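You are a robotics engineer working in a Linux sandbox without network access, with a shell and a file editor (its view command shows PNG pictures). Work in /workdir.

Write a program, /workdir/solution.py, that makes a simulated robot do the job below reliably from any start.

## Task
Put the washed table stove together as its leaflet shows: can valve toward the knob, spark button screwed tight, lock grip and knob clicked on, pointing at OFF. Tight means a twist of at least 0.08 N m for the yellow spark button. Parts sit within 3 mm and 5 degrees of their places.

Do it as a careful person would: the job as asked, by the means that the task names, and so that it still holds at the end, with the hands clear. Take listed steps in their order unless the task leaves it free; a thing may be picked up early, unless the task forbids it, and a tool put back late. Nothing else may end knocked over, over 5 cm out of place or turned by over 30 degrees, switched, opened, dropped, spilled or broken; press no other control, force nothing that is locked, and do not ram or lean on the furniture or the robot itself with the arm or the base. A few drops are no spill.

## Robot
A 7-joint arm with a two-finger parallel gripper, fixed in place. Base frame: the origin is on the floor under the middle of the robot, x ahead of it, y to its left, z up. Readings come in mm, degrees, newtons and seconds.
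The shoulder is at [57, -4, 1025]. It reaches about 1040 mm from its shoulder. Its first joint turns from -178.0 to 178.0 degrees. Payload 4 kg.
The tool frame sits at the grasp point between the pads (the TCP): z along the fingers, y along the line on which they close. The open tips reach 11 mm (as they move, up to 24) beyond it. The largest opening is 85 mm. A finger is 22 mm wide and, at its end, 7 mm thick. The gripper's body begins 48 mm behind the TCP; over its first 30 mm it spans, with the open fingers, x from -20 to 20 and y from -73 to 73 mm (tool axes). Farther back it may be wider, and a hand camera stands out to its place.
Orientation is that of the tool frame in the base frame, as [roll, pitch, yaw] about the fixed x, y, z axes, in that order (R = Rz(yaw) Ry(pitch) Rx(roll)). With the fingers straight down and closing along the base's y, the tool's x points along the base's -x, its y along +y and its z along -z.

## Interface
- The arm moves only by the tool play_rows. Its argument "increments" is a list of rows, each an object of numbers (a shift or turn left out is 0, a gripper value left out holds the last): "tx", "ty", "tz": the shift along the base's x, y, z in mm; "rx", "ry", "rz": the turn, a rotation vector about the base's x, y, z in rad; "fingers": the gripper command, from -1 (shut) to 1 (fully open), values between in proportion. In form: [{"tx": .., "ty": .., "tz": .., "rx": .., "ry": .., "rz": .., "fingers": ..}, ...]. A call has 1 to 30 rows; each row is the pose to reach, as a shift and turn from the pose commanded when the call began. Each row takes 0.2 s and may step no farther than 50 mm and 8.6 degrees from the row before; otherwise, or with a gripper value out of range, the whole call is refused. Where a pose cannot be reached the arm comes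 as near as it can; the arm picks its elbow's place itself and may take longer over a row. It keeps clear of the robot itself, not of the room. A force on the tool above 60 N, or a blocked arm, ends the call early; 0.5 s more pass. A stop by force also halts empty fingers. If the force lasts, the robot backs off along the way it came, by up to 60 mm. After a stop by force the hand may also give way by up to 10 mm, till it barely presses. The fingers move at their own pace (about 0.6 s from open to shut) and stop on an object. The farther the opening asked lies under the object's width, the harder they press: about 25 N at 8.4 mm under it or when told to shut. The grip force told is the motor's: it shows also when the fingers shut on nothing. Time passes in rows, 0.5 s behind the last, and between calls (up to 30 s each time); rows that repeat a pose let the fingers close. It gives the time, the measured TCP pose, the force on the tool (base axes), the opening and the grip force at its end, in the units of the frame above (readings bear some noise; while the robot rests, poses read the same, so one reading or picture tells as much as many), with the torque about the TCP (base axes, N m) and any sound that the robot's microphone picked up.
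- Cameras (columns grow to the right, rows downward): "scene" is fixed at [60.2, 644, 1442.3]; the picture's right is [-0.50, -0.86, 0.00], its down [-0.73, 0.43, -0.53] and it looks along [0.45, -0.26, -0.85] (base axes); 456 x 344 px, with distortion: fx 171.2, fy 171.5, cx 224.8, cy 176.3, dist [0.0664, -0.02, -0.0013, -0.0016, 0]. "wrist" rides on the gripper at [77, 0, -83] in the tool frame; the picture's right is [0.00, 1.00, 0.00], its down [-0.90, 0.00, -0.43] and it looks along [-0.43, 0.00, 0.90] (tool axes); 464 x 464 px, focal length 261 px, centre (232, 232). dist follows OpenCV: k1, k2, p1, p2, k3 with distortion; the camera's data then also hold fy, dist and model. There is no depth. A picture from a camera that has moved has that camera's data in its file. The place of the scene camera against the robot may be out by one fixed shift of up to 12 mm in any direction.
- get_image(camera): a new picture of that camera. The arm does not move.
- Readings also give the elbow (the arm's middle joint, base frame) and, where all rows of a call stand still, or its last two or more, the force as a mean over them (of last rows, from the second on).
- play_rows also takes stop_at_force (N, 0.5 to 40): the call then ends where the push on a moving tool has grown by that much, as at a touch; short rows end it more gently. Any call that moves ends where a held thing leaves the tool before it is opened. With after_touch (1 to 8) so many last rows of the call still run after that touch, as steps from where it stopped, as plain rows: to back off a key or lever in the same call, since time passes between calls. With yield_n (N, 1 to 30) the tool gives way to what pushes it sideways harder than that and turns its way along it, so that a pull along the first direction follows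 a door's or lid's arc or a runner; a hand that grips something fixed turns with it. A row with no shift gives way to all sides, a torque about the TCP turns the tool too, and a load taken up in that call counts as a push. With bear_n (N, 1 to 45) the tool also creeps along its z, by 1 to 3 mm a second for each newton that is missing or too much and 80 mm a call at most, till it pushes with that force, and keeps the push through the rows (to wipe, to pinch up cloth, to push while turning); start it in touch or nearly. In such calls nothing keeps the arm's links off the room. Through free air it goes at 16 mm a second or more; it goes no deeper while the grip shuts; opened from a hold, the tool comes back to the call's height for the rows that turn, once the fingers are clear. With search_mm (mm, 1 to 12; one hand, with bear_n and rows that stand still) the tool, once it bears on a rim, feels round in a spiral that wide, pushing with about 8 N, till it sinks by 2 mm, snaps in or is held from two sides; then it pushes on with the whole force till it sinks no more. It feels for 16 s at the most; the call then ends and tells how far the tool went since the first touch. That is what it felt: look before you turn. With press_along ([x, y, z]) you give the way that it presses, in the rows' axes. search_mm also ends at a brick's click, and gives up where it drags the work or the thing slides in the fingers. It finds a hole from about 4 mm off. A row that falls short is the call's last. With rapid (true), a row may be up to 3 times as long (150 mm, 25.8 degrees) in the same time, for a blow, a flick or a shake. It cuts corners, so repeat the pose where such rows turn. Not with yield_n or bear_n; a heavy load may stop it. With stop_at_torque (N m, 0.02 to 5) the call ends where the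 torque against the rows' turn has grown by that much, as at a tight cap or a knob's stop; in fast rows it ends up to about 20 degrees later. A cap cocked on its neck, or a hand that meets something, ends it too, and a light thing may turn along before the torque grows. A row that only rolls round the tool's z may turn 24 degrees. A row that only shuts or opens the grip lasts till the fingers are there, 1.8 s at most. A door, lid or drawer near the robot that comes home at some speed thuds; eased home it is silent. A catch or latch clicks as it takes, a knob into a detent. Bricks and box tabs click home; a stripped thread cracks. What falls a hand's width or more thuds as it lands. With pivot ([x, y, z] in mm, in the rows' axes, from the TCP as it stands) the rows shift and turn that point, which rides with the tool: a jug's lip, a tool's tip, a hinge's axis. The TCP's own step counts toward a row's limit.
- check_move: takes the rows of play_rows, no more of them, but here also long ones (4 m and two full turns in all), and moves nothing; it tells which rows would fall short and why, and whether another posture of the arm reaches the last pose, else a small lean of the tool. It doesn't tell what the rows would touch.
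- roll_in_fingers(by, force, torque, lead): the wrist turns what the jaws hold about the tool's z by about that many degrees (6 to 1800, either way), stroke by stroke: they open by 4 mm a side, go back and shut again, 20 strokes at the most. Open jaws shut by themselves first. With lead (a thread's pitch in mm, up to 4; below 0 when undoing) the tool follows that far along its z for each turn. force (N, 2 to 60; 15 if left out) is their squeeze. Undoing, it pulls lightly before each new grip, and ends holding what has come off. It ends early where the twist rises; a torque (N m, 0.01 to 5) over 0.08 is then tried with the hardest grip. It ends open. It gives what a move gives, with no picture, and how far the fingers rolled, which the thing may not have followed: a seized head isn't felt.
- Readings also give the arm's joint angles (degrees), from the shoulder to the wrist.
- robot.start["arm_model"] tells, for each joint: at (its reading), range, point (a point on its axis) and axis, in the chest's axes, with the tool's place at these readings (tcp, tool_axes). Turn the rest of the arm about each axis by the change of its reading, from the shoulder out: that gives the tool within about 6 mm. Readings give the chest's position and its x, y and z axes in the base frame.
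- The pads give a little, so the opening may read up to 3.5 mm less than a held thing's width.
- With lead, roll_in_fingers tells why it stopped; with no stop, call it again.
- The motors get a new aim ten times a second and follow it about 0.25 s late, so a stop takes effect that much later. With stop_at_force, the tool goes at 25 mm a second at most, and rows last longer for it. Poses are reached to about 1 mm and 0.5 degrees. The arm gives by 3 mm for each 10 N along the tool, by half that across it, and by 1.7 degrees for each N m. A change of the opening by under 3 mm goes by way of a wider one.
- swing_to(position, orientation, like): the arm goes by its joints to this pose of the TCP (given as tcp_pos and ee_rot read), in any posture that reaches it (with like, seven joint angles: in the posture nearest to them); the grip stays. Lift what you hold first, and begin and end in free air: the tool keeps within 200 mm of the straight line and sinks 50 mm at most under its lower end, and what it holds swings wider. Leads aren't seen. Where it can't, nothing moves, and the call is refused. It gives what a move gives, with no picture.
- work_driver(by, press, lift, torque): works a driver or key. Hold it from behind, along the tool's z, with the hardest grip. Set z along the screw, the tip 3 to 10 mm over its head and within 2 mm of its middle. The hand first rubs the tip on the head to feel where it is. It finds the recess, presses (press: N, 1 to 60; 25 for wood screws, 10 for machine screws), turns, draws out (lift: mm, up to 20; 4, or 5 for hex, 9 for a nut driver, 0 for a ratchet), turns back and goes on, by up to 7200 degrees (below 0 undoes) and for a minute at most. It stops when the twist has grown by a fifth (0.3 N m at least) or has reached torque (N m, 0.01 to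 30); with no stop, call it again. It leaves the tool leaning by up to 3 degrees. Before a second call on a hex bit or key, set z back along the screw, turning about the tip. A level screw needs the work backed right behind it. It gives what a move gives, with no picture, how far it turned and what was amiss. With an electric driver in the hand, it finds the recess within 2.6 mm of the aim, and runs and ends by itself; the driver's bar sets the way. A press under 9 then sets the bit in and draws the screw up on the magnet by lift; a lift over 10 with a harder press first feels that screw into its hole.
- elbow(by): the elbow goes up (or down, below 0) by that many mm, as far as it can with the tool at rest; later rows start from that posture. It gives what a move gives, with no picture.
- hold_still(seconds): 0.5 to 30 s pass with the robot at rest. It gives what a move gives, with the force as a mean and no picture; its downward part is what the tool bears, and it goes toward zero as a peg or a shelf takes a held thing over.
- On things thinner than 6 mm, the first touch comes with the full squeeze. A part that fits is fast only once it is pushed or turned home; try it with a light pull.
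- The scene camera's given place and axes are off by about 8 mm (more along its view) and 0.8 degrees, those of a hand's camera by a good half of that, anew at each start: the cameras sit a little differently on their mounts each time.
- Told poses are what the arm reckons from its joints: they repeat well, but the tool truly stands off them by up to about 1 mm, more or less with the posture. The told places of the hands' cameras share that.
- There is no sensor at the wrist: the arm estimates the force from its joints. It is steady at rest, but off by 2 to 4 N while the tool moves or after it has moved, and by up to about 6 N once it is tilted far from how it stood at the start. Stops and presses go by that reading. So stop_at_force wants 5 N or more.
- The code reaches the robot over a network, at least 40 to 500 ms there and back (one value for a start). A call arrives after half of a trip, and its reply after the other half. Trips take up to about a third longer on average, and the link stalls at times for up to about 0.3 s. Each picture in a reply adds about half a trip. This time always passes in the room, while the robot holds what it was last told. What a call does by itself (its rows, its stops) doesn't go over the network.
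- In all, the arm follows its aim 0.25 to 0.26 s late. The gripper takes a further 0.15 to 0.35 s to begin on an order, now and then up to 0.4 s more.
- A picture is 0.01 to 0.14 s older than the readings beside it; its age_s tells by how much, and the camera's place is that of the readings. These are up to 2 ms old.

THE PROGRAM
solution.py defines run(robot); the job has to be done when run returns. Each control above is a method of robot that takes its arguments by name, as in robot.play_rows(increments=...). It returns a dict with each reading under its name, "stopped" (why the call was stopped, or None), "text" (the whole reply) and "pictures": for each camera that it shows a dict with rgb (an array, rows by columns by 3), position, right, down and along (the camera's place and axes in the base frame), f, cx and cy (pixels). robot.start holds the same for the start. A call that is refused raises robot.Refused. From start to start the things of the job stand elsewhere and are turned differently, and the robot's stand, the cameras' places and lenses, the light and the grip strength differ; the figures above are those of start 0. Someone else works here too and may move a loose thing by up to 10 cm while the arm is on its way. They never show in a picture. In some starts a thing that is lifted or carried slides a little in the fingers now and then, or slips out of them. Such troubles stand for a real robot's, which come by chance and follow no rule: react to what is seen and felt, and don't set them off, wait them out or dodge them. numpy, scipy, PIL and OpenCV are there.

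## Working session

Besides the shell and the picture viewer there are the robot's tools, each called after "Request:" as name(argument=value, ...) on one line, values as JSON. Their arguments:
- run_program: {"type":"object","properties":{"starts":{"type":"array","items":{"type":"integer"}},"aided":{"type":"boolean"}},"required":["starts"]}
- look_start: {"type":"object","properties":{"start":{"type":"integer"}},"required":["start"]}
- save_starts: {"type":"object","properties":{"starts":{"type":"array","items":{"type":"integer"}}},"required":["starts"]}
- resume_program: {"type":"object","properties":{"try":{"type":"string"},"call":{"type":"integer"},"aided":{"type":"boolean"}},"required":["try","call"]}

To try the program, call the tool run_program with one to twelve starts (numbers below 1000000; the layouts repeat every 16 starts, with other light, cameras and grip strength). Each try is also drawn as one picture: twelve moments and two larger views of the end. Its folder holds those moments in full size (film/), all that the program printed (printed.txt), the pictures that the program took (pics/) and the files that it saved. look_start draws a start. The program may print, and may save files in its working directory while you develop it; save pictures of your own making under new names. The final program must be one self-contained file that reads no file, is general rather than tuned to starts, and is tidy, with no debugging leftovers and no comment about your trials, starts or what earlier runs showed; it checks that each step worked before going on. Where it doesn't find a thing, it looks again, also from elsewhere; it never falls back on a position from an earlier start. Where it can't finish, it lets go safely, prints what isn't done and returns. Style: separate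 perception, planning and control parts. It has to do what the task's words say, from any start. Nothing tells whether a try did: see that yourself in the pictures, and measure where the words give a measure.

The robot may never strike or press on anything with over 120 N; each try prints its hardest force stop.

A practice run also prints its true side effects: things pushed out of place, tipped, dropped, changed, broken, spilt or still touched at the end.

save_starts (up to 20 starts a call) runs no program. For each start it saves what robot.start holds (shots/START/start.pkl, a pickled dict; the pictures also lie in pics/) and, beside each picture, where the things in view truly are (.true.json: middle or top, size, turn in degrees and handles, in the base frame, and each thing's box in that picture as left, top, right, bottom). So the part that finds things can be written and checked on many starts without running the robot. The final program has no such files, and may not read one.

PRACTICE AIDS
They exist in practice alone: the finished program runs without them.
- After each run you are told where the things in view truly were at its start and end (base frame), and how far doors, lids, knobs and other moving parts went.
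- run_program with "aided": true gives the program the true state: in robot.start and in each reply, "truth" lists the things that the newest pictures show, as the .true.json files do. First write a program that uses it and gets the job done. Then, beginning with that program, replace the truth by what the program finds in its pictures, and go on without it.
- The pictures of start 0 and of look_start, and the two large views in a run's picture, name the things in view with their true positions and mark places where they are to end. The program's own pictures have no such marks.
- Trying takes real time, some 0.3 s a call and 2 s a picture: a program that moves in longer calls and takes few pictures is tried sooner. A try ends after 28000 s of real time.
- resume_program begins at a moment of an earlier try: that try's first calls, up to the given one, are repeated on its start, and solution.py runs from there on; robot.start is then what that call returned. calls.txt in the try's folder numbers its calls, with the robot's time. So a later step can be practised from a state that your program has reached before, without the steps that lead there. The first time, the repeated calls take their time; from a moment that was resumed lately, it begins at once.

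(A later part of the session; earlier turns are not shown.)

```bash
cd /workdir && wc -l src/*.py && cat src/a_geo.py src/b_shape.py
```

```text
   79 src/a_geo.py
  270 src/b_shape.py
  180 src/c_see.py
  312 src/d_find.py
   79 src/e_arm.py
  171 src/f_plan.py
   53 src/g_hand.py
 1144 total
import functools
import heapq
import itertools
from collections import namedtuple

import cv2
import numpy as np
from scipy import ndimage
from scipy.spatial import ConvexHull
from scipy.spatial.transform import Rotation


# ======================================================================================
# Geometry. A pose is a 4 x 4 matrix; lengths are in mm and angles in degrees.
# ======================================================================================

def shift(x=0.0, y=0.0, z=0.0):
    pose = np.eye(4)
    pose[:3, 3] = x, y, z
    return pose


def turn(x=0.0, y=0.0, z=0.0):
    """The turn with this rotation vector."""
    pose = np.eye(4)
    pose[:3, :3] = cv2.Rodrigues(np.radians([float(x), float(y), float(z)]))[0]
    return pose


def twist(six):
    return shift(*six[:3]) @ turn(*six[3:])


def flat(x, y, z, yaw=0.0):
    return shift(x, y, z) @ turn(z=yaw)


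def inverse(pose):
    back = np.eye(4)
    back[:3, :3] = pose[:3, :3].T
    back[:3, 3] = -pose[:3, :3].T @ pose[:3, 3]
    return back


def carry(pose, points):
    return np.asarray(points, float) @ pose[:3, :3].T + pose[:3, 3]


def rotation_vector(pose):
    return Rotation.from_matrix(pose[:3, :3]).as_rotvec(degrees=True)


def yaw_of(pose):
    return np.degrees(np.arctan2(pose[1, 0], pose[0, 0]))


def tilt_of(pose):
    return np.degrees(np.arccos(np.clip(pose[2, 2], -1, 1)))


def wrap(angle, period=360.0):
    return (angle + period / 2) % period - period / 2


def gap(a, b):
    return np.linalg.norm(a[:3, 3] - b[:3, 3])


def unit(vectors):
    return vectors / np.maximum(np.linalg.norm(vectors, axis=-1, keepdims=True), 1e-9)


def circle(radius, z, count):
    angle = np.arange(count) * 2 * np.pi / count
    return np.c_[radius * np.cos(angle), radius * np.sin(angle), np.full(count, z)]


def rectangle(x0, x1, y0, y1, z):
    return np.array([[x0, y0, z], [x1, y0, z], [x1, y1, z], [x0, y1, z]], float)


# ======================================================================================
# Models of the hand, the stove and its parts. Each part stands on z = 0 of its own frame.
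# ======================================================================================

class Shape:
    """A rigid thing: convex solids, the edges that a picture shows, and round walls with an outline."""

    def __init__(self, spacing=3.0):
        self.spacing = spacing
        self.points, self.tangents = np.zeros((0, 3)), np.zeros((0, 3))
        self.planes, self.first_plane = np.zeros((0, 4)), []
        self.corners, self.barrels = [], []

    def solid(self, corners):
        corners = np.asarray(corners, float)
        self.first_plane.append(len(self.planes))
        self.planes = np.r_[self.planes, np.unique(ConvexHull(corners).equations.round(5), axis=0)]
        self.corners.append(corners)
        return self

    def line(self, a, b):
        a, b = np.asarray(a, float), np.asarray(b, float)
        count = self.count(np.linalg.norm(b - a))
        along = (np.arange(count) + 1.0) / (count + 1)
        self.points = np.r_[self.points, a + along[:, None] * (b - a)]
        self.tangents = np.r_[self.tangents, np.tile(unit(b - a), (count, 1))]
        return self

    def count(self, length):
        return max(1, int(length / self.spacing))

    def loop(self, corners):
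        for a, b in zip(corners, np.roll(corners, -1, axis=0)):
            self.line(a, b)
        return self

    def hoop(self, radius, z, at=(0, 0)):
        round_ = circle(1.0, 0.0, max(12, self.count(2 * np.pi * radius)))
        self.points = np.r_[self.points, round_ * radius + [*at, z]]
        self.tangents = np.r_[self.tangents, np.cross([0, 0, 1], round_)]
        return self

    def prism(self, lower, upper):
        self.solid(np.r_[lower, upper]).loop(lower).loop(upper)
        for a, b in zip(lower, upper):
            self.line(a, b)
        return self

    def box(self, x0, x1, y0, y1, z0, z1, edges=True):
        lower, upper = rectangle(x0, x1, y0, y1, z0), rectangle(x0, x1, y0, y1, z1)
        return self.prism(lower, upper) if edges else self.solid(np.r_[lower, upper])

    def extrusion(self, outline, y0, y1):
        """The solid between two planes across y, with a convex outline given as (x, z)."""
        return self.solid([[x, y, z] for x, z in outline for y in (y0, y1)])

    def profile(self, outline, y0, y1):
        """The edges of such a solid."""
        for y in (y0, y1):
            self.loop(np.array([[x, y, z] for x, z in outline], float))
        for x, z in outline:
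            self.line((x, y0, z), (x, y1, z))
        return self

    def walls(self, outer, inner, height):
        """The solid between two loops of corners, from their level upward."""
        for k in range(len(outer)):
            foot = np.array([outer[k - 1], outer[k], inner[k], inner[k - 1]])
            self.solid(np.r_[foot, foot + [0, 0, height]])
        return self

    def rim(self, outer, inner, height):
        self.walls(outer, inner, height)
        return self.loop(outer + [0, 0, height]).loop(inner + [0, 0, height])

    def cylinder(self, radius, z0, z1, bore=0.0, at=(0, 0), top_radius=None):
        top_radius, middle = top_radius or radius, np.array([*at, 0.0])
        if bore:
            self.walls(circle(radius, z0, 12) + middle, circle(bore * 1.035, z0, 12) + middle, z1 - z0)
            self.hoop(bore, z1, at)
        else:
            self.solid(np.r_[circle(radius, z0, 16), circle(top_radius, z1, 16)] + middle)
        self.barrels.append((middle, radius, z0, top_radius, z1, self.count(1.5 * (z1 - z0))))
        return self.hoop(radius, z0, at).hoop(top_radius, z1, at)

    def edges_from(self, eye):
        """Points and directions of the edges and outlines, as seen from a place in the shape's frame."""
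        points, tangents = [self.points], [self.tangents]
        for middle, r0, z0, r1, z1, count in self.barrels:
            away = (eye - middle)[:2]
            distance = np.linalg.norm(away)
            radius = r0 + (r1 - r0) * (eye[2] - z0) / (z1 - z0)
            if distance <= abs(radius) * 1.2:
                continue
            for side in (-1, 1):
                angle = np.arctan2(away[1], away[0]) + side * np.arccos(radius / distance)
                out = np.array([np.cos(angle), np.sin(angle), 0.0])
                a, b = middle + r0 * out + [0, 0, z0], middle + r1 * out + [0, 0, z1]
                points.append(a + ((np.arange(count) + 1.0) / (count + 1))[:, None] * (b - a))
                tangents.append(np.tile(unit(b - a), (count, 1)))
        return np.concatenate(points), np.concatenate(tangents)

    def hides(self, eye, points, grown=-0.4, beyond=False):
        """Whether the shape, grown by so much, lies on the way from the eye to each point (or beyond it)."""
        height = (self.planes[:, :3] @ eye + self.planes[:, 3] - grown).astype(np.float32)[:, None]
        slope = self.planes[:, :3].astype(np.float32) @ (points - eye).T.astype(np.float32)
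        slope[slope == 0] = 1e-9
        crossing = -height / slope
        enter = np.maximum.reduceat(np.where(slope < 0, crossing, 0), self.first_plane)
        leave = np.minimum.reduceat(np.where(slope > 0, crossing, 9 if beyond else 1), self.first_plane)
        return (enter < leave).any(axis=0)

    def filling(self, count):
        """Points spread through the solids, the same ones at each call."""
        corners = np.concatenate(self.corners)
        points = np.random.default_rng(0).uniform(corners.min(axis=0), corners.max(axis=0), (20 * count, 3))
        return points[self.distance(points) < -0.3][:count]

    def skin(self, spacing):
        """Points on the faces of the solids."""
        points = []
        for corners in self.corners:
            for a, b, c in corners[ConvexHull(corners).simplices]:
                count = int(max(np.linalg.norm(b - a), np.linalg.norm(c - a), np.linalg.norm(c - b)) / spacing) + 1
                u, v = np.nonzero(np.tri(count + 1)[::-1])
                points.append(a + np.outer(u, b - a) / count + np.outer(v, c - a) / count)
        points = np.concatenate(self.corners + points)
        first = np.unique(np.rint(points / (0.7 * spacing)), axis=0, return_index=True)[1]
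        return points[np.union1d(first, np.arange(sum(map(len, self.corners))))]

    def distance(self, points):
        """About how far each point lies outside the shape; below zero inside."""
        heights = self.planes[:, :3] @ points.T + self.planes[:, 3:]
        return np.maximum.reduceat(heights, self.first_plane).min(axis=0)


def lying(shape, lean):
    """The pose in which a shape rests on the table when it is turned over by this rotation."""
    corners = carry(lean, np.concatenate(shape.corners))
    middle = (corners.min(axis=0) + corners.max(axis=0)) / 2
    return shift(-middle[0], -middle[1], -corners[:, 2].min()) @ lean


def tip_reach(opening):
    """How far the finger tips reach beyond the TCP."""
    return np.sqrt(57.5 ** 2 - (opening / 2 - 5.5) ** 2) - 33.0


def hand_shape(opening):
    """The fingers and the gripper's body, in the tool frame."""
    hand, half, tip = Shape(), opening / 2, tip_reach(opening)
    for side in (-1, 1):
        def slab(width, outline):
            hand.solid([[x, side * y, z] for x in (-width, width) for y, z in outline])
        slab(11, [(half, tip), (half + 7, tip), (half + 8, tip - 38), (half, tip - 38)])
        slab(12, [(half + 7, tip - 13), (half + 14, tip - 22), (half + 31, tip - 48), (half + 31, tip - 58),
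                  (half + 2, tip - 46)])
        slab(19, [(half + 14, tip - 40), (half + 3, tip - 38), (half + 1, tip - 46), (8, -80), (half + 31, tip - 60)])
    return hand.box(-37, 37, -42, 42, -140, -62, edges=False)


@functools.lru_cache(maxsize=None)
def hand_bulk(opening):
    """The hand with its camera and the wrist, and points on its surface."""
    hand = hand_shape(opening)
    points = hand.skin(9.0)
    rest = Shape().box(30, 102, -28, 28, -125, -68, edges=False).cylinder(46, -290, -140)
    for corners in rest.corners:
        hand.solid(corners)
    return hand, np.r_[points, rest.skin(20.0)]


BURNER_AT, BAY_AT = (-52.6, 12.7), (92.5, 31.6)
TUBE_AT, KNOB_AT, LOCK_AT = (62.0, -74.1), (120.1, -72.0), (2.0, -93.1)
DECK, BAY_FLOOR, PAN_FLOOR = 58.0, 9.5, 3.5


def case_shape():
    case = Shape(spacing=5.0)
    case.box(-145, 45.7, -105, 105, 6, DECK, edges=False).box(45.7, 145, -105, -36.2, 6, DECK, edges=False)
    case.box(139.3, 145, -37, 105, 6, DECK, edges=False).box(45, 145, 99.5, 105, 6, DECK, edges=False)
    case.box(45, 145, -37, 105, 6, BAY_FLOOR, edges=False).loop(rectangle(45.7, 139.3, -36.2, 99.5, BAY_FLOOR))
    case.line((-145, -105, DECK), (145, -105, DECK)).loop(rectangle(-145, 145, -105, 105, 6))
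    case.line((-145, -105, DECK), (-145, -80, DECK)).line((145, -105, DECK), (145, -42, DECK))
    for x, y, _ in rectangle(-145, 145, -105, 105, 0):
        case.line((x, y, 6), (x, y, DECK))
    case.rim(rectangle(-145, 40.1, -79.6, 105, DECK), rectangle(-140.4, 35.1, -75.2, 100.3, DECK), 6)
    case.rim(rectangle(40.1, 145, -42, 105, DECK), rectangle(42.8, 142.1, -39.2, 102.3, DECK), 6)
    case.spacing = 2.5
    case.cylinder(20, DECK, 73.8, 10.4, BURNER_AT).cylinder(10.5, DECK, 67.8, 7.9, TUBE_AT)
    return case.cylinder(2.9, DECK, 70, at=KNOB_AT).cylinder(2.9, DECK, 70, at=LOCK_AT)


def pan_shape():
    pan = Shape(spacing=4.0)
    outer = rectangle(-85.8, 85.8, -85.8, 85.8, 0)
    pan.rim(outer, rectangle(-83.4, 83.4, -83.4, 83.4, 0), 17.8).loop(outer)
    for k in range(4):
        quarter, slot = turn(z=90 * k), turn(z=45 + 90 * k)
        pan.solid(carry(quarter, np.r_[rectangle(-85, 22, 22, 85, 0), rectangle(-85, 22, 22, 85, PAN_FLOOR)]))
        pan.rim(carry(slot, rectangle(58.2, 99.4, -9.4, 9.4, PAN_FLOOR)),
                carry(slot, rectangle(60.5, 97.1, -7.1, 7.1, PAN_FLOOR)), 11.5)
    return pan.cylinder(39.5, PAN_FLOOR, 9.1, 37.4).hoop(22.1, PAN_FLOOR)


def support_shape():
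    support = Shape(spacing=2.0)
    support.extrusion([(-5, 0), (29, 0), (29, 40), (23, 48), (-5, 48)], -6, 6)
    support.extrusion([(-29, 38), (-5, 34), (-5, 48), (-29, 48)], -6, 6)
    return support.profile([(-4.7, 0), (28.8, 0), (28.8, 40), (23.2, 47.7), (-28.7, 47.7), (-28.7, 38.1), (-4.7, 34)],
                           -5.7, 5.7)


def cradle_shape():
    cradle = Shape().box(-45, 45, -66, 66, 0, 2, edges=False).loop(rectangle(-45.3, 45.3, -66.3, 66.3, 2))
    for side, (y0, y1) in itertools.product((-1, 1), ((-38, -26), (26, 38))):
        wedge = [(side * 15.6, 2), (side * 39.9, 2), (side * 39.9, 27.3), (side * 15.6, 6)]
        cradle.extrusion(wedge, y0, y1).profile(wedge, y0, y1)
    return cradle


def can_shape():
    can = Shape().cylinder(32.6, 0, 98.4).hoop(32.6, 21.8).cylinder(16.5, 117.6, 123.6).cylinder(2.8, 123.6, 129.5)
    return can.solid(np.r_[circle(32.5, 98, 16), circle(31.5, 107, 16), circle(25, 115, 16), circle(16, 118, 16)])


def chamfered_shape(radius, shoulder, top_radius, height):
    return Shape(spacing=1.5).cylinder(radius, 0, shoulder).cylinder(radius, shoulder, height, top_radius=top_radius)


class Kind:
    """A kind of thing: its shape, its colour, and the ways in which it can rest on the table.

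    period is the turn about its z after which it looks the same, 0 for a round thing.
    coloured is the range of heights that bears the colour, and cover the share of it that shows the colour.
    """

    def __init__(self, name, shape, tint, period=0, coloured=(0, 999), cover=0.7, merit=0.2, leans=()):
        self.name, self.shape, self.tint, self.period, self.cover = name, shape, tint, period, cover
        self.merit, self.filling = merit, (filling := shape.filling(150))
        self.marks = filling[(filling[:, 2] > coloured[0]) & (filling[:, 2] < coloured[1])][:24]
        self.corners = np.concatenate(shape.corners)
        self.middle = (self.corners.min(axis=0) + self.corners.max(axis=0)) / 2
        self.radius = np.linalg.norm(self.corners - self.middle, axis=1).max()
        self.rests = [np.eye(4)] + [lying(shape, turn(*lean)) for lean in leans]


SIDE, BACK = (90, 0, 0), (180, 0, 0)
CASE = Kind("stove case", case_shape(), "red", 360, coloured=(40, 58))
STAND = Kind("drying stand", Shape().box(-30, 30, -30, 30, 0, 5).cylinder(16, 5, 20, 11), "grey", 90)
PAN = Kind("drip pan", pan_shape(), "grey", 90)
HEAD = Kind("burner head", Shape(spacing=2).cylinder(9.7, 0, 18).cylinder(22, 18, 22, top_radius=26)
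            .cylinder(26.6, 22, 33.7, 20.7), "grey", leans=[(50, 0, 0)])
HEAD.rests.append(shift(z=5))
CAP = Kind("burner cap", Shape(spacing=2).cylinder(19.5, 0, 6).cylinder(25.7, 6, 13.5)
           .solid(np.r_[circle(25, 13.5, 16), circle(8, 16, 16)]), "yellow")
RING = Kind("wind ring", Shape().cylinder(43.9, 0, 26, 41.4), "black", cover=0.5)
SUPPORT = Kind("pot support", support_shape(), "black", 360, cover=0.55)
CRADLE = Kind("can cradle", cradle_shape(), "grey", 180, merit=0.13)
CAN = Kind("gas can", can_shape(), "orange", coloured=(20, 60), cover=0.2, merit=0.15)
COVER = Kind("can cover", Shape().box(-48.5, 48.5, -70, 70, 0, 29).box(-6, 6, -25, 25, 29, 45), "black", 180,
             merit=0.15)
BATTERY = Kind("battery", Shape(spacing=1.5).cylinder(7, 0, 49.5).hoop(7, 36), "green", coloured=(0, 28), cover=0.3, merit=0.09)
BUTTON = Kind("spark button", chamfered_shape(13.8, 24, 11.5, 27), "yellow")
LOCK = Kind("lock grip", chamfered_shape(9.8, 19.5, 6.7, 24.6), "blue")
KNOB = Kind("gas knob", chamfered_shape(17, 13, 16, 18.5).loop(rectangle(1, 15, -1.7, 1.7, 18.8)), "black", 360, cover=0.45)
LOOSE = {PAN: 1, HEAD: 1, CAP: 1, RING: 1, SUPPORT: 4, CRADLE: 1, CAN: 1, COVER: 1, BATTERY: 1, BUTTON: 1, LOCK: 1,
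         KNOB: 1, STAND: 1}
```

```bash
cd /workdir && cat src/c_see.py src/d_find.py
```

```text
# ======================================================================================
# Perception
# ======================================================================================

HUES = {"red": (358, 12, 0.42), "orange": (22, 11, 0.38), "yellow": (47, 13, 0.35), "green": (135, 40, 0.3),
        "blue": (216, 18, 0.5)}


def ramp(value, zero, one):
    return np.clip((value - zero) / (one - zero), 0, 1)


class View:
    """One picture, with the pose and the opening that the hand had when it was taken."""

    def __init__(self, picture, tool, opening):
        self.colour = np.asarray(picture["rgb"], np.float32)
        if "dist" in picture:
            lens = np.array([[picture["f"], 0, picture["cx"]], [0, picture["f"], picture["cy"]], [0, 0, 1]])
            self.colour = cv2.undistort(self.colour, lens, np.array(picture["dist"]))
        self.told = np.eye(4)
        self.told[:3] = np.c_[picture["right"], picture["down"], picture["along"], picture["position"]]
        self.told[:3, :3] = Rotation.from_matrix(self.told[:3, :3]).as_matrix()
        self.focal, self.centre = picture["f"], np.array([picture["cx"], picture["cy"]]) - 0.5
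        self.tool, self.hand, self.camera = tool, hand_shape(opening), self.told
        self.cache = {}

    def pixels(self, points):
        """Where points, given in the camera's frame, show."""
        return points[..., :2] / np.maximum(points[..., 2:], 1.0) * self.focal + self.centre

    def inside(self, pixels, border=3):
        size = np.array(self.colour.shape[1::-1])
        return ((pixels > border) & (pixels < size - 1 - border)).all(axis=-1)

    def project(self, points):
        return self.pixels(carry(inverse(self.camera), points))

    def silhouette(self, shape, pose):
        mask = np.zeros(self.colour.shape[:2], np.uint8)
        for corners in shape.corners:
            ahead = carry(inverse(self.camera) @ pose, corners)
            if ahead[:, 2].max() > 15:
                ahead[:, 2] = np.maximum(ahead[:, 2], 15)
                cv2.fillConvexPoly(mask, cv2.convexHull(np.rint(self.pixels(ahead)).astype(np.int32)), 1)
        return mask

    def open_area(self):
        """The pixels that do not show the hand."""
        if "open" not in self.cache:
            self.cache["open"] = 1 - cv2.dilate(self.silhouette(self.hand, self.tool), np.ones((11, 11), np.uint8))
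        return self.cache["open"].astype(np.float32)

    def tint(self, name):
        """For each pixel, from 0 to 1, how well it has the colour, whatever the cast of the picture."""
        if "hsv" not in self.cache:
            colour, gain = cv2.GaussianBlur(self.colour, (0, 0), 0.6), np.ones(3, np.float32)
            some = colour[::4, ::4].reshape(-1, 3)
            for widest in (0.3, 0.12):
                top = (some * gain).max(axis=1)
                greys = some[(np.ptp(some * gain, axis=1) < widest * top) & (top > 50) & (top < 240)]
                if len(greys) > 200:
                    gain = np.median(greys.mean(axis=1, keepdims=True) / greys, axis=0)
            hue, saturation, value = cv2.split(cv2.cvtColor(np.minimum(colour * gain, 255), cv2.COLOR_RGB2HSV))
            self.cache["hsv"] = hue, saturation * value / (value + 8), value
        if name not in self.cache:
            hue, saturation, value = self.cache["hsv"]
            if name == "black":
                tint = ramp(value, 95, 65) * ramp(saturation, 0.45, 0.3)
            elif name == "grey":
                tint = ramp(value, 45, 65) * ramp(saturation, 0.26, 0.16)
            else:
                middle, width, least = HUES[name]
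                tint = ramp(np.abs(wrap(hue - middle)), width + 4, width - 2) * ramp(saturation, least - 0.1, least)
            self.cache[name] = tint.astype(np.float32)
        return self.cache[name]

    def bare(self):
        """The pixels that are pale and smooth like a bare table."""
        self.tint("grey")
        _, saturation, value = self.cache["hsv"]
        value = cv2.GaussianBlur(value, (0, 0), 1.0)
        smooth = cv2.morphologyEx(value, cv2.MORPH_GRADIENT, np.ones((3, 3))) < 9 + 0.04 * value
        return cv2.erode(np.float32(smooth & (saturation < 0.45) & (value > 55)), np.ones((7, 7)))


def sample(image, pixels):
    pixels = pixels.astype(np.float32)
    return cv2.remap(image, pixels[..., 0], pixels[..., 1], cv2.INTER_LINEAR, borderMode=cv2.BORDER_REPLICATE)


class Trace:
    """The visible edges of a shape laid over a picture, with the picture's contrast across each of them."""
    STEP = 0.5

    def __init__(self, view, camera, shape, pose, hiders, reach):
        self.view, self.reach = view, reach
        seen = inverse(camera) @ pose
        eye = inverse(seen)[:3, 3]
        points, tangents = shape.edges_from(eye)
        ahead = carry(seen, points)
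        pixels = view.pixels(ahead)
        along = view.pixels(carry(seen, points + tangents)) - pixels
        keep = view.inside(pixels) & (ahead[:, 2] > 30)
        keep &= np.linalg.norm(along, axis=1) * ahead[:, 2] > 0.25 * view.focal
        keep[keep] = ~shape.hides(eye, points[keep])
        for other, place, grown in [(view.hand, view.tool, 2.5)] + [(s, p, 1.0) for s, p in hiders]:
            back = inverse(place)
            keep[keep] = ~other.hides(carry(back, camera[:3, 3]), carry(back @ pose, points[keep]), grown)
        self.keep, self.points, self.pixels = keep, points[keep], pixels[keep]
        along = unit(along[keep])
        self.normals = np.c_[-along[:, 1], along[:, 0]]
        self.steps = np.arange(-reach, reach + 0.1, self.STEP)
        self.contrast = self.slope = np.zeros((len(self.points), len(self.steps)), np.float32)
        if len(self.points):
            self.measure(along)

    def measure(self, along):
        wide = np.arange(-self.reach - 0.5, self.reach + 0.6, self.STEP)
        line = self.pixels[:, None] + wide[None, :, None] * self.normals[:, None]
        colour = sum(sample(self.view.colour, line + k * along[:, None]) for k in (-1.5, -0.5, 0.5, 1.5)) / 4
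        self.contrast = np.linalg.norm(colour[:, 2:] - colour[:, :-2], axis=2) / np.sqrt(3)
        self.slope = np.linalg.norm(colour[:, 2:] ** 2 - colour[:, :-2] ** 2, axis=2)

    def offsets(self, seen, points=None):
        """How far each edge point moves across its edge if the shape is seen at another pose."""
        pixels = self.view.pixels(carry(seen, self.points if points is None else points))
        return ((pixels - self.pixels) * self.normals).sum(axis=1)

    def best_shift(self):
        """The offsets of the edge points under the shift in the picture that lays them best on its edges."""
        span = np.arange(1 - self.reach, self.reach - 0.9, self.STEP if self.reach < 10 else 1.0)
        shifts = np.stack(np.meshgrid(span, span), axis=-1).reshape(-1, 2)
        shifts = shifts[np.linalg.norm(shifts, axis=1) <= self.reach - 1]
        offsets = self.normals @ shifts.T
        columns = np.rint((offsets + self.reach) / self.STEP).astype(int)
        score = np.take_along_axis(self.contrast / (self.contrast + 12), columns, axis=1).sum(axis=0)
        return offsets[:, np.argmax(score * (1 - 0.1 * (shifts ** 2).sum(axis=1) / self.reach ** 2))]

    def peaks(self, expected, blur):
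        """For each edge point the likeliest edge of the picture near its expected offset, and a weight."""
        c, rows = self.contrast, np.arange(len(self.contrast))
        peak = (c[:, 1:-1] >= c[:, :-2]) & (c[:, 1:-1] > c[:, 2:])
        strength = peak * c[:, 1:-1] ** 2 / (c[:, 1:-1] ** 2 + 6.0 ** 2)
        best = np.argmax(strength * np.exp(-0.5 * ((self.steps[1:-1] - expected[:, None]) / blur) ** 2), axis=1)
        left, middle, right = (self.slope[rows, best + k] for k in range(3))
        fine = np.clip(0.5 * (right - left) / np.maximum(2 * middle - left - right, 1e-3), -1.0, 1.0)
        return self.steps[best + 1] + fine * self.STEP, strength[rows, best]


def fit_edges(sights, place, spread, reach, guess=None):
    """Finds the numbers, each with its expected spread, that lay shapes on the edges in pictures.

    sights lists (view, shape, hiders); place(numbers) gives (camera, pose of the shape) for each of them;
    reach is how many pixels the first guess may be off. Returns the numbers, their covariance and, for
    each sight, how many edge points are in view and how many of them lie on an edge.
    """
    spread = np.asarray(spread, float)
    numbers, free = np.zeros(len(spread)) if guess is None else np.array(guess), np.flatnonzero(spread)
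    for blur in (None, 1.5, 0.8):
        traces = [Trace(view, camera, shape, pose, hiders, 3.5 if blur else reach + 2)
                  for (view, shape, hiders), (camera, pose) in zip(sights, place(numbers))]
        slopes = np.array([np.concatenate([trace.offsets(inverse(camera) @ pose) for trace, (camera, pose)
                                           in zip(traces, place(numbers + 0.01 * step))]) / 0.01
                           for step in np.eye(len(spread))[free]]).T
        cuts = np.cumsum([len(trace.points) for trace in traces])[:-1]
        expected = np.zeros(len(slopes)) if blur else np.concatenate([trace.best_shift() for trace in traces])
        width = blur or 2.0
        for _ in range(5):
            found = [trace.peaks(part, width) for trace, part in zip(traces, np.split(expected, cuts))]
            offsets, strength = (np.concatenate(column) for column in zip(*found))
            weight = strength / (1 + ((offsets - expected) / (0.7 * width)) ** 2) ** 2
            covariance = np.linalg.inv(slopes.T @ (slopes * weight[:, None]) + np.diag(spread[free] ** -2))
            step = covariance @ (slopes.T @ (weight * offsets) - numbers[free] / spread[free] ** 2)
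            expected = slopes @ step
        numbers[free] += step
    on_edge = np.split(strength * (np.abs(offsets - expected) < 0.8), cuts)
    return numbers, covariance, np.array([(len(part), part.sum()) for part in on_edge])


class Chart:
    """What several pictures agree on in level layers over a rectangle of the table: edges and colours."""
    CELL, LAYER = 3.0, 3.0

    def __init__(self, views, frame, half_x, half_y):
        self.views, self.layers = views, {}
        self.size = np.array([int(2 * half_x / self.CELL), int(2 * half_y / self.CELL)])
        self.corner = frame @ shift(-half_x, -half_y)

    def warp(self, view, image, level, fineness, border=cv2.BORDER_CONSTANT):
        """The image of a view, laid on a layer with so many samples along a cell."""
        seen, step = inverse(view.camera) @ self.corner @ shift(z=level * self.LAYER), self.CELL / fineness
        seen = seen @ shift((step - self.CELL) / 2, (step - self.CELL) / 2)
        lens = np.array([[view.focal, 0, view.centre[0]], [0, view.focal, view.centre[1]], [0, 0, 1]])
        return cv2.warpPerspective(image, lens @ (seen[:3, [0, 1, 3]] * [step, step, 1]), tuple(self.size * fineness),
                                   flags=cv2.INTER_LINEAR | cv2.WARP_INVERSE_MAP, borderMode=border)

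    def weights(self, level):
        """How much each view counts in each cell: the more, the finer it shows the cell."""
        if ("weights", level) not in self.layers:
            columns, rows = np.meshgrid(*(np.arange(count, dtype=np.float32) * self.CELL for count in self.size))
            weights = []
            for view in self.views:
                seen = (inverse(view.camera) @ self.corner @ shift(z=level * self.LAYER)).astype(np.float32)
                x, y, z = inverse(seen)[:3, 3].astype(np.float32)
                ahead = seen[2, 0] * columns + seen[2, 1] * rows + seen[2, 3] > 30
                steepness = z * z / ((columns - x) ** 2 + (rows - y) ** 2 + z * z)
                weights.append(self.warp(view, view.open_area(), level, 1) * ahead * steepness ** 1.5)
            total = sum(weights) + 0.15
            self.layers["weights", level] = [weight / total for weight in weights]
        return self.layers["weights", level]

    def edges(self, level):
        """The strength of edges times the cosine and the sine of twice the angle of their normals."""
        if ("edges", level) not in self.layers:
            total = np.zeros((2, *self.size[::-1]), np.float32)
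            for view, weight in zip(self.views, self.weights(level // 4 * 4 + 2)):
                rows, columns = np.flatnonzero(weight.any(axis=1)), np.flatnonzero(weight.any(axis=0))
                if not len(rows):
                    continue
                rows, columns = slice(rows[0], rows[-1] + 1), slice(columns[0], columns[-1] + 1)
                image = self.warp(view, view.colour, level, 2, cv2.BORDER_REPLICATE)
                image = image[2 * rows.start:2 * rows.stop, 2 * columns.start:2 * columns.stop]
                dx, dy = (cv2.Sobel(image, -1, 1 - k, k, scale=1 / 8) for k in (0, 1))
                xx, yy, xy = (cv2.transform(a * b, np.full((1, 3), 1 / 3)) for a, b in ((dx, dx), (dy, dy), (dx, dy)))
                strength = xx + yy + 5.0 ** 2
                for layer, part in zip(total, (xx - yy, 2 * xy)):
                    small = cv2.resize(part / strength, weight[rows, columns].shape[::-1], interpolation=cv2.INTER_AREA)
                    layer[rows, columns] += small * weight[rows, columns]
            self.layers["edges", level] = total
        return self.layers["edges", level]

    def tint(self, name, level):
        if (name, level) not in self.layers:
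            self.layers[name, level] = sum(self.warp(view, view.tint(name), level, 1) * weight
                                           for view, weight in zip(self.views, self.weights(level // 4 * 4 + 2)))
        return self.layers[name, level]

    def gather(self, terms):
        """For each cell the sum of weight times layer at so far from the cell, over (layer, offset, weight)."""
        total = np.zeros(self.size[::-1], np.float32)
        width, height = self.size
        for layer, (x, y), weight in terms:
            x, y = int(round(x / self.CELL)), int(round(y / self.CELL))
            if abs(x) < width and abs(y) < height:
                part = total[max(-y, 0):height - max(y, 0), max(-x, 0):width - max(x, 0)]
                cv2.scaleAdd(layer[max(y, 0):height + min(y, 0), max(x, 0):width + min(x, 0)], float(weight), part, part)
        return total

    @staticmethod
    def template(kind, rest):
        """Edge points of a resting thing, their directions and how well they show from above."""
        eyes = carry(inverse(rest), np.r_[circle(170, 350, 6), [[0, 0, 350]]])
        points, tangents = kind.shape.edges_from(eyes[-1])
        shown = np.mean([~kind.shape.hides(eye, points) for eye in eyes], axis=0)
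        points, tangents = carry(rest, points), tangents @ rest[:3, :3].T
        chosen = np.flatnonzero((shown > 0.3) & (np.abs(tangents[:, 2]) < 0.85))
        chosen = chosen[np.linspace(0, len(chosen) - 1, min(len(chosen), 150)).astype(int)]
        directions = np.arctan2(tangents[chosen, 1], tangents[chosen, 0])
        alike = np.cos(directions[:, None] - directions) ** 8 @ shown[chosen]
        weights = shown[chosen] / alike
        return points[chosen], directions, weights / weights.sum()

    def search(self, kind, rest, count):
        """The likeliest places of a kind of thing in this rest, as (score, pose)."""
        points, directions, weights = self.template(kind, rest)
        marks = carry(rest, kind.marks[:12])
        period = kind.period if tilt_of(rest) < 1 else 360
        steps = max(1, int(np.radians(period) * np.linalg.norm(points[:, :2], axis=1).max() / 4))
        best, best_yaw = np.zeros((2, *self.size[::-1]), np.float32)
        for yaw in np.arange(steps) * period / steps:
            terms = []
            for point, direction, weight in zip(carry(turn(z=yaw), points), directions + np.radians(yaw), weights):
                cosine, sine = self.edges(int(round(point[2] / self.LAYER)))
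                terms += [(cosine, point[:2], -weight * np.cos(2 * direction)),
                          (sine, point[:2], -weight * np.sin(2 * direction))]
            colour = self.gather((self.tint(kind.tint, int(mark[2] / self.LAYER) // 2 * 2 + 1), mark[:2], 1 / len(marks))
                                 for mark in carry(turn(z=yaw), marks))
            score = self.gather(terms) * np.minimum(colour / kind.cover, 1)
            best_yaw[score > best], best = yaw, np.maximum(best, score)
        rows, columns = np.nonzero((best == ndimage.maximum_filter(best, 5)) & (best > 0.02))
        order = np.argsort(-best[rows, columns])[:count]
        return [(best[row, column], self.corner @ flat(column * self.CELL, row * self.CELL, 0, best_yaw[row, column]) @ rest)
                for row, column in zip(rows[order], columns[order])]


def likeness(kind, pose, views, hiders, counts):
    """From 0 to 1, how well the edges and the colour in the views bear out a thing at this pose."""
    marks, colours = carry(pose, kind.marks), []
    for view in views:
        pixels = view.project(marks)
        shown = view.inside(pixels) & (sample(view.open_area(), pixels[None])[0] > 0.9)
        for shape, place in hiders:
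            shown &= ~shape.hides(carry(inverse(place), view.camera[:3, 3]), carry(inverse(place), marks))
        colours.extend(sample(view.tint(kind.tint), pixels[None])[0][shown])
    edges = counts[:, 1].sum() / (counts[:, 0].sum() + 10)
    return edges * min(1.0, np.sum(colours) / (len(colours) + 1) / kind.cover)


def settle(kind, pose, views, hiders, reach, spread=(4, 4, 0.3, 0, 0, 6)):
    """Fits a thing that rests near this pose to the views; returns its pose and its likeness."""
    spread, middle = np.array(spread, float), shift(*carry(pose, kind.middle))
    if not kind.period and tilt_of(pose) < 10:
        spread[5] = 0

    def moved(numbers):
        return middle @ twist(numbers) @ inverse(middle) @ pose

    numbers, _, counts = fit_edges([(view, kind.shape, hiders) for view in views],
                                   lambda numbers: [(view.camera, moved(numbers)) for view in views], spread, reach)
    return moved(numbers), likeness(kind, moved(numbers), views, hiders, counts)


def pointed(pose, views):
    """The pose of the knob, turned so that its x lies along the white pointer."""
    spokes = np.stack([circle(radius, 18.5, 120) for radius in (6, 8, 10, 12, 14)])
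    light = sum(sample(view.colour.min(axis=2), view.project(carry(pose, spokes))).mean(axis=0) for view in views)
    ridge = light - np.maximum(np.roll(light, 9), np.roll(light, -9))
    return pose @ turn(z=3.0 * ndimage.uniform_filter1d(ridge, 5, mode="wrap").argmax())


def best_views(views, point, count):
    """The views that show this point largest."""
    showing = []
    for view in views:
        pixel = view.project(point)
        if view.inside(pixel, 8) and view.open_area()[int(pixel[1]), int(pixel[0])]:
            showing.append((np.linalg.norm(view.camera[:3, 3] - point), len(showing), view))
    return [view for _, _, view in sorted(showing)[:count]]


def reddest_place(view, height):
    """Where on a level plane the view shows the most red within the size of the stove, or None."""
    chart = Chart([view], shift(z=height), 1100, 1100)
    red = cv2.blur(chart.tint("red", 0), (60, 60))
    row, column = np.unravel_index(red.argmax(), red.shape)
    return carry(chart.corner, [column * chart.CELL, row * chart.CELL, 0]) if red.max() > 0.12 else None


def find_case(view, near):
    """The pose of the stove's case in one view, on a table of only roughly known height, or None."""
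    chart = Chart([view], shift(*near), 270, 270)
    found = [pair for level in range(-30, 31, 15) for pair in chart.search(CASE, shift(z=level), 1)]
    for _, rough in sorted(found, key=lambda pair: -pair[0])[:3]:
        fits = [settle(CASE, rough @ flat(0, 0, z, yaw), [view], [], 6, (6, 6, 10, 0.6, 0.6, 2))
                for z in (-7, 0, 7) for yaw in (-1, 0, 1)]
        pose, like = max(fits, key=lambda fit: fit[1])
        if like > 0.55:
            return pose
    return None


def calibrate(views, case):
    """The camera's true place against its told one and the pose of the case, or None if the views disagree."""
    spread = [15, 15, 15, 0.8, 0.8, 2, 4, 4, 8, 0.6, 0.6, 0.6] + [0.3] * 3 * len(views)
    numbers = np.zeros(len(spread))
    for count in range(1, len(views) + 1):
        def place(numbers):
            mount, pose = twist(numbers[6:12]), case @ twist(numbers[:6])
            return [(shift(*numbers[12 + 3 * k:15 + 3 * k]) @ view.told @ mount, pose)
                    for k, view in enumerate(views[:count])]

        for reach in (18, 4):
            numbers, _, counts = fit_edges([(view, CASE.shape, []) for view in views[:count]], place, spread, reach, numbers)
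    if (counts[:, 1] < 0.5 * counts[:, 0]).any():
        return None
    return twist(numbers[6:12]), case @ twist(numbers[:6])


class Thing:
    def __init__(self, kind, pose):
        self.kind, self.pose, self.fitted = kind, pose, False

    @property
    def middle(self):
        return carry(self.pose, self.kind.middle)


class World:
    """Where the stove and the parts are, and what else stands on the table."""
    SLICE = 45.0

    def __init__(self, mount, case):
        self.mount, self.case, self.things = mount, Thing(CASE, case), []
        self.case.fitted, self.table = True, case[2, 3]
        self.corner, self.room = np.eye(4), None

    def adopt(self, view):
        view.camera = view.told @ self.mount
        return view

    def all_but(self, *things):
        return [thing for thing in [self.case] + self.things if thing not in things]

    def hiders(self, point, *without):
        return [(thing.kind.shape, thing.pose) for thing in self.all_but(*without)
                if np.linalg.norm((thing.middle - point)[:2]) < thing.kind.radius + 170]

    def on_table(self, x, y, yaw=0.0):
        return flat(x, y, self.table, yaw)

    def place(self, thing, pose):
        """Notes the new pose of a thing; what is fitted to the case goes with the case."""
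        riders = [other for other in self.things if other.fitted] if thing is self.case else []
        for rider in riders:
            rider.pose = pose @ inverse(thing.pose) @ rider.pose
        thing.pose = pose

    def taken(self, kind, pose, *without):
        """Whether another thing is already where this one would be."""
        inner = carry(pose, kind.filling)
        return any((shape.distance(carry(inverse(place), inner)) < 1.0).mean() > 0.15
                   for shape, place in self.hiders(carry(pose, kind.middle), *without))

    def candidates(self, kind, chart, rests, count, *without):
        """Places where the chart and its views bear out this kind of thing, as (merit, pose)."""
        found = sorted((pair for rest in rests for pair in chart.search(kind, rest, count)), key=lambda pair: -pair[0])
        for score, pose in found[:2 * count]:
            views = best_views(chart.views, carry(pose, kind.middle), 4)
            if score > 0.12 and views and not self.taken(kind, pose, *without):
                hiders = self.hiders(pose[:3, 3], *without)
                if kind is KNOB and tilt_of(pose) < 10:
                    pose = pointed(settle(kind, pose, views, hiders, 3)[0], views)
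                pose, like = settle(kind, pose, views, hiders, 3)
                if like > 0.42 and score * like > kind.merit:
                    yield score * like, pose

    def missing(self):
        return [kind for kind, count in LOOSE.items() if sum(thing.kind is kind for thing in self.things) < count]

    def take_stock(self, views):
        """Finds the things that are still missing, the clearest first."""
        chart = Chart(views, self.case.pose @ shift(50, -50), 640, 360)
        found = [(merit, kind, pose) for kind in self.missing()
                 for merit, pose in self.candidates(kind, chart, kind.rests, LOOSE[kind] + 3)]
        for _, kind, pose in sorted(found, key=lambda entry: -entry[0]):
            if kind in self.missing() and not self.taken(kind, pose):
                self.things.append(Thing(kind, pose))

    def refit(self, thing, views, reach=8, spread=(4, 4, 0.5, 0, 0, 4), extra=()):
        """Follows a thing that is about where it was; returns whether the views show it there."""
        hiders = self.hiders(thing.middle, thing, *extra) + [(other.kind.shape, other.pose) for other in extra]
        pose, like = settle(thing.kind, thing.pose, views, hiders, reach, spread)
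        if like > 0.5:
            self.place(thing, pose)
        return like > 0.5

    def recover(self, thing, views, near, span):
        """Searches the table round a point for a thing that has moved; returns whether it is found."""
        riders = [other for other in self.things if other.fitted] if thing is self.case else []
        chart = Chart(views, self.on_table(*near[:2]), span + thing.kind.radius, span + thing.kind.radius)
        found = list(self.candidates(thing.kind, chart, thing.kind.rests, 4, thing, *riders))
        if found:
            self.place(thing, max(found, key=lambda pair: pair[0])[1])
        return bool(found)

    def map_obstacles(self, views):
        """Marks, slice by slice above the table, what no view shows as bare table or as a known thing."""
        chart = Chart(views, self.case.pose @ shift(50, -50), 700, 450)
        bare = [view.bare() for view in views]
        known = [np.maximum(mask, cv2.dilate(np.float32(np.max([view.silhouette(thing.kind.shape, thing.pose)
                 for thing in self.all_but()], axis=0)), np.ones((15, 15)))) for view, mask in zip(views, bare)]

        def share(masks, height):
            level = int(height / chart.LAYER)
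            weights = chart.weights(level)
            seen = sum(weights)
            return sum(chart.warp(view, mask, level, 1) * weight
                       for view, mask, weight in zip(views, masks, weights)) / (seen + 1e-6), seen > 0.2

        labels = ndimage.label(ndimage.binary_opening(share(known, 0)[0] > 0.5, iterations=3))[0]
        large = np.flatnonzero(np.bincount(labels.ravel())[1:] * chart.CELL ** 2 > 250 ** 2) + 1
        filled = np.zeros(labels.shape, np.uint8)
        if len(large):
            cv2.fillConvexPoly(filled, cv2.convexHull(np.argwhere(np.isin(labels, large))[:, ::-1].astype(np.int32)), 1)
        filled, slices = filled > 0, []
        for height in self.SLICE * np.arange(1, 4):
            free, seen = share(known, height)
            filled = filled & (free < 0.25) & (seen | bool(slices))
            solid = ndimage.binary_opening(ndimage.binary_closing(filled, iterations=2), iterations=4)
            solid[0, 0] = True
            slices.append((ndimage.distance_transform_edt(~solid) - ndimage.distance_transform_edt(solid)) * chart.CELL)
        self.corner, self.room = chart.corner, np.array(slices)

    def room_for(self, points):
        """How far the points keep from the obstacles; below zero if they reach into one."""
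        x, y, z = carry(inverse(self.corner), points).T
        index = np.array([z / self.SLICE - 1, y / Chart.CELL, x / Chart.CELL]).astype(int)
        index = np.clip(index, 0, np.array(self.room.shape)[:, None] - 1)
        return np.maximum(self.room[tuple(index)], z - 200).min()
```

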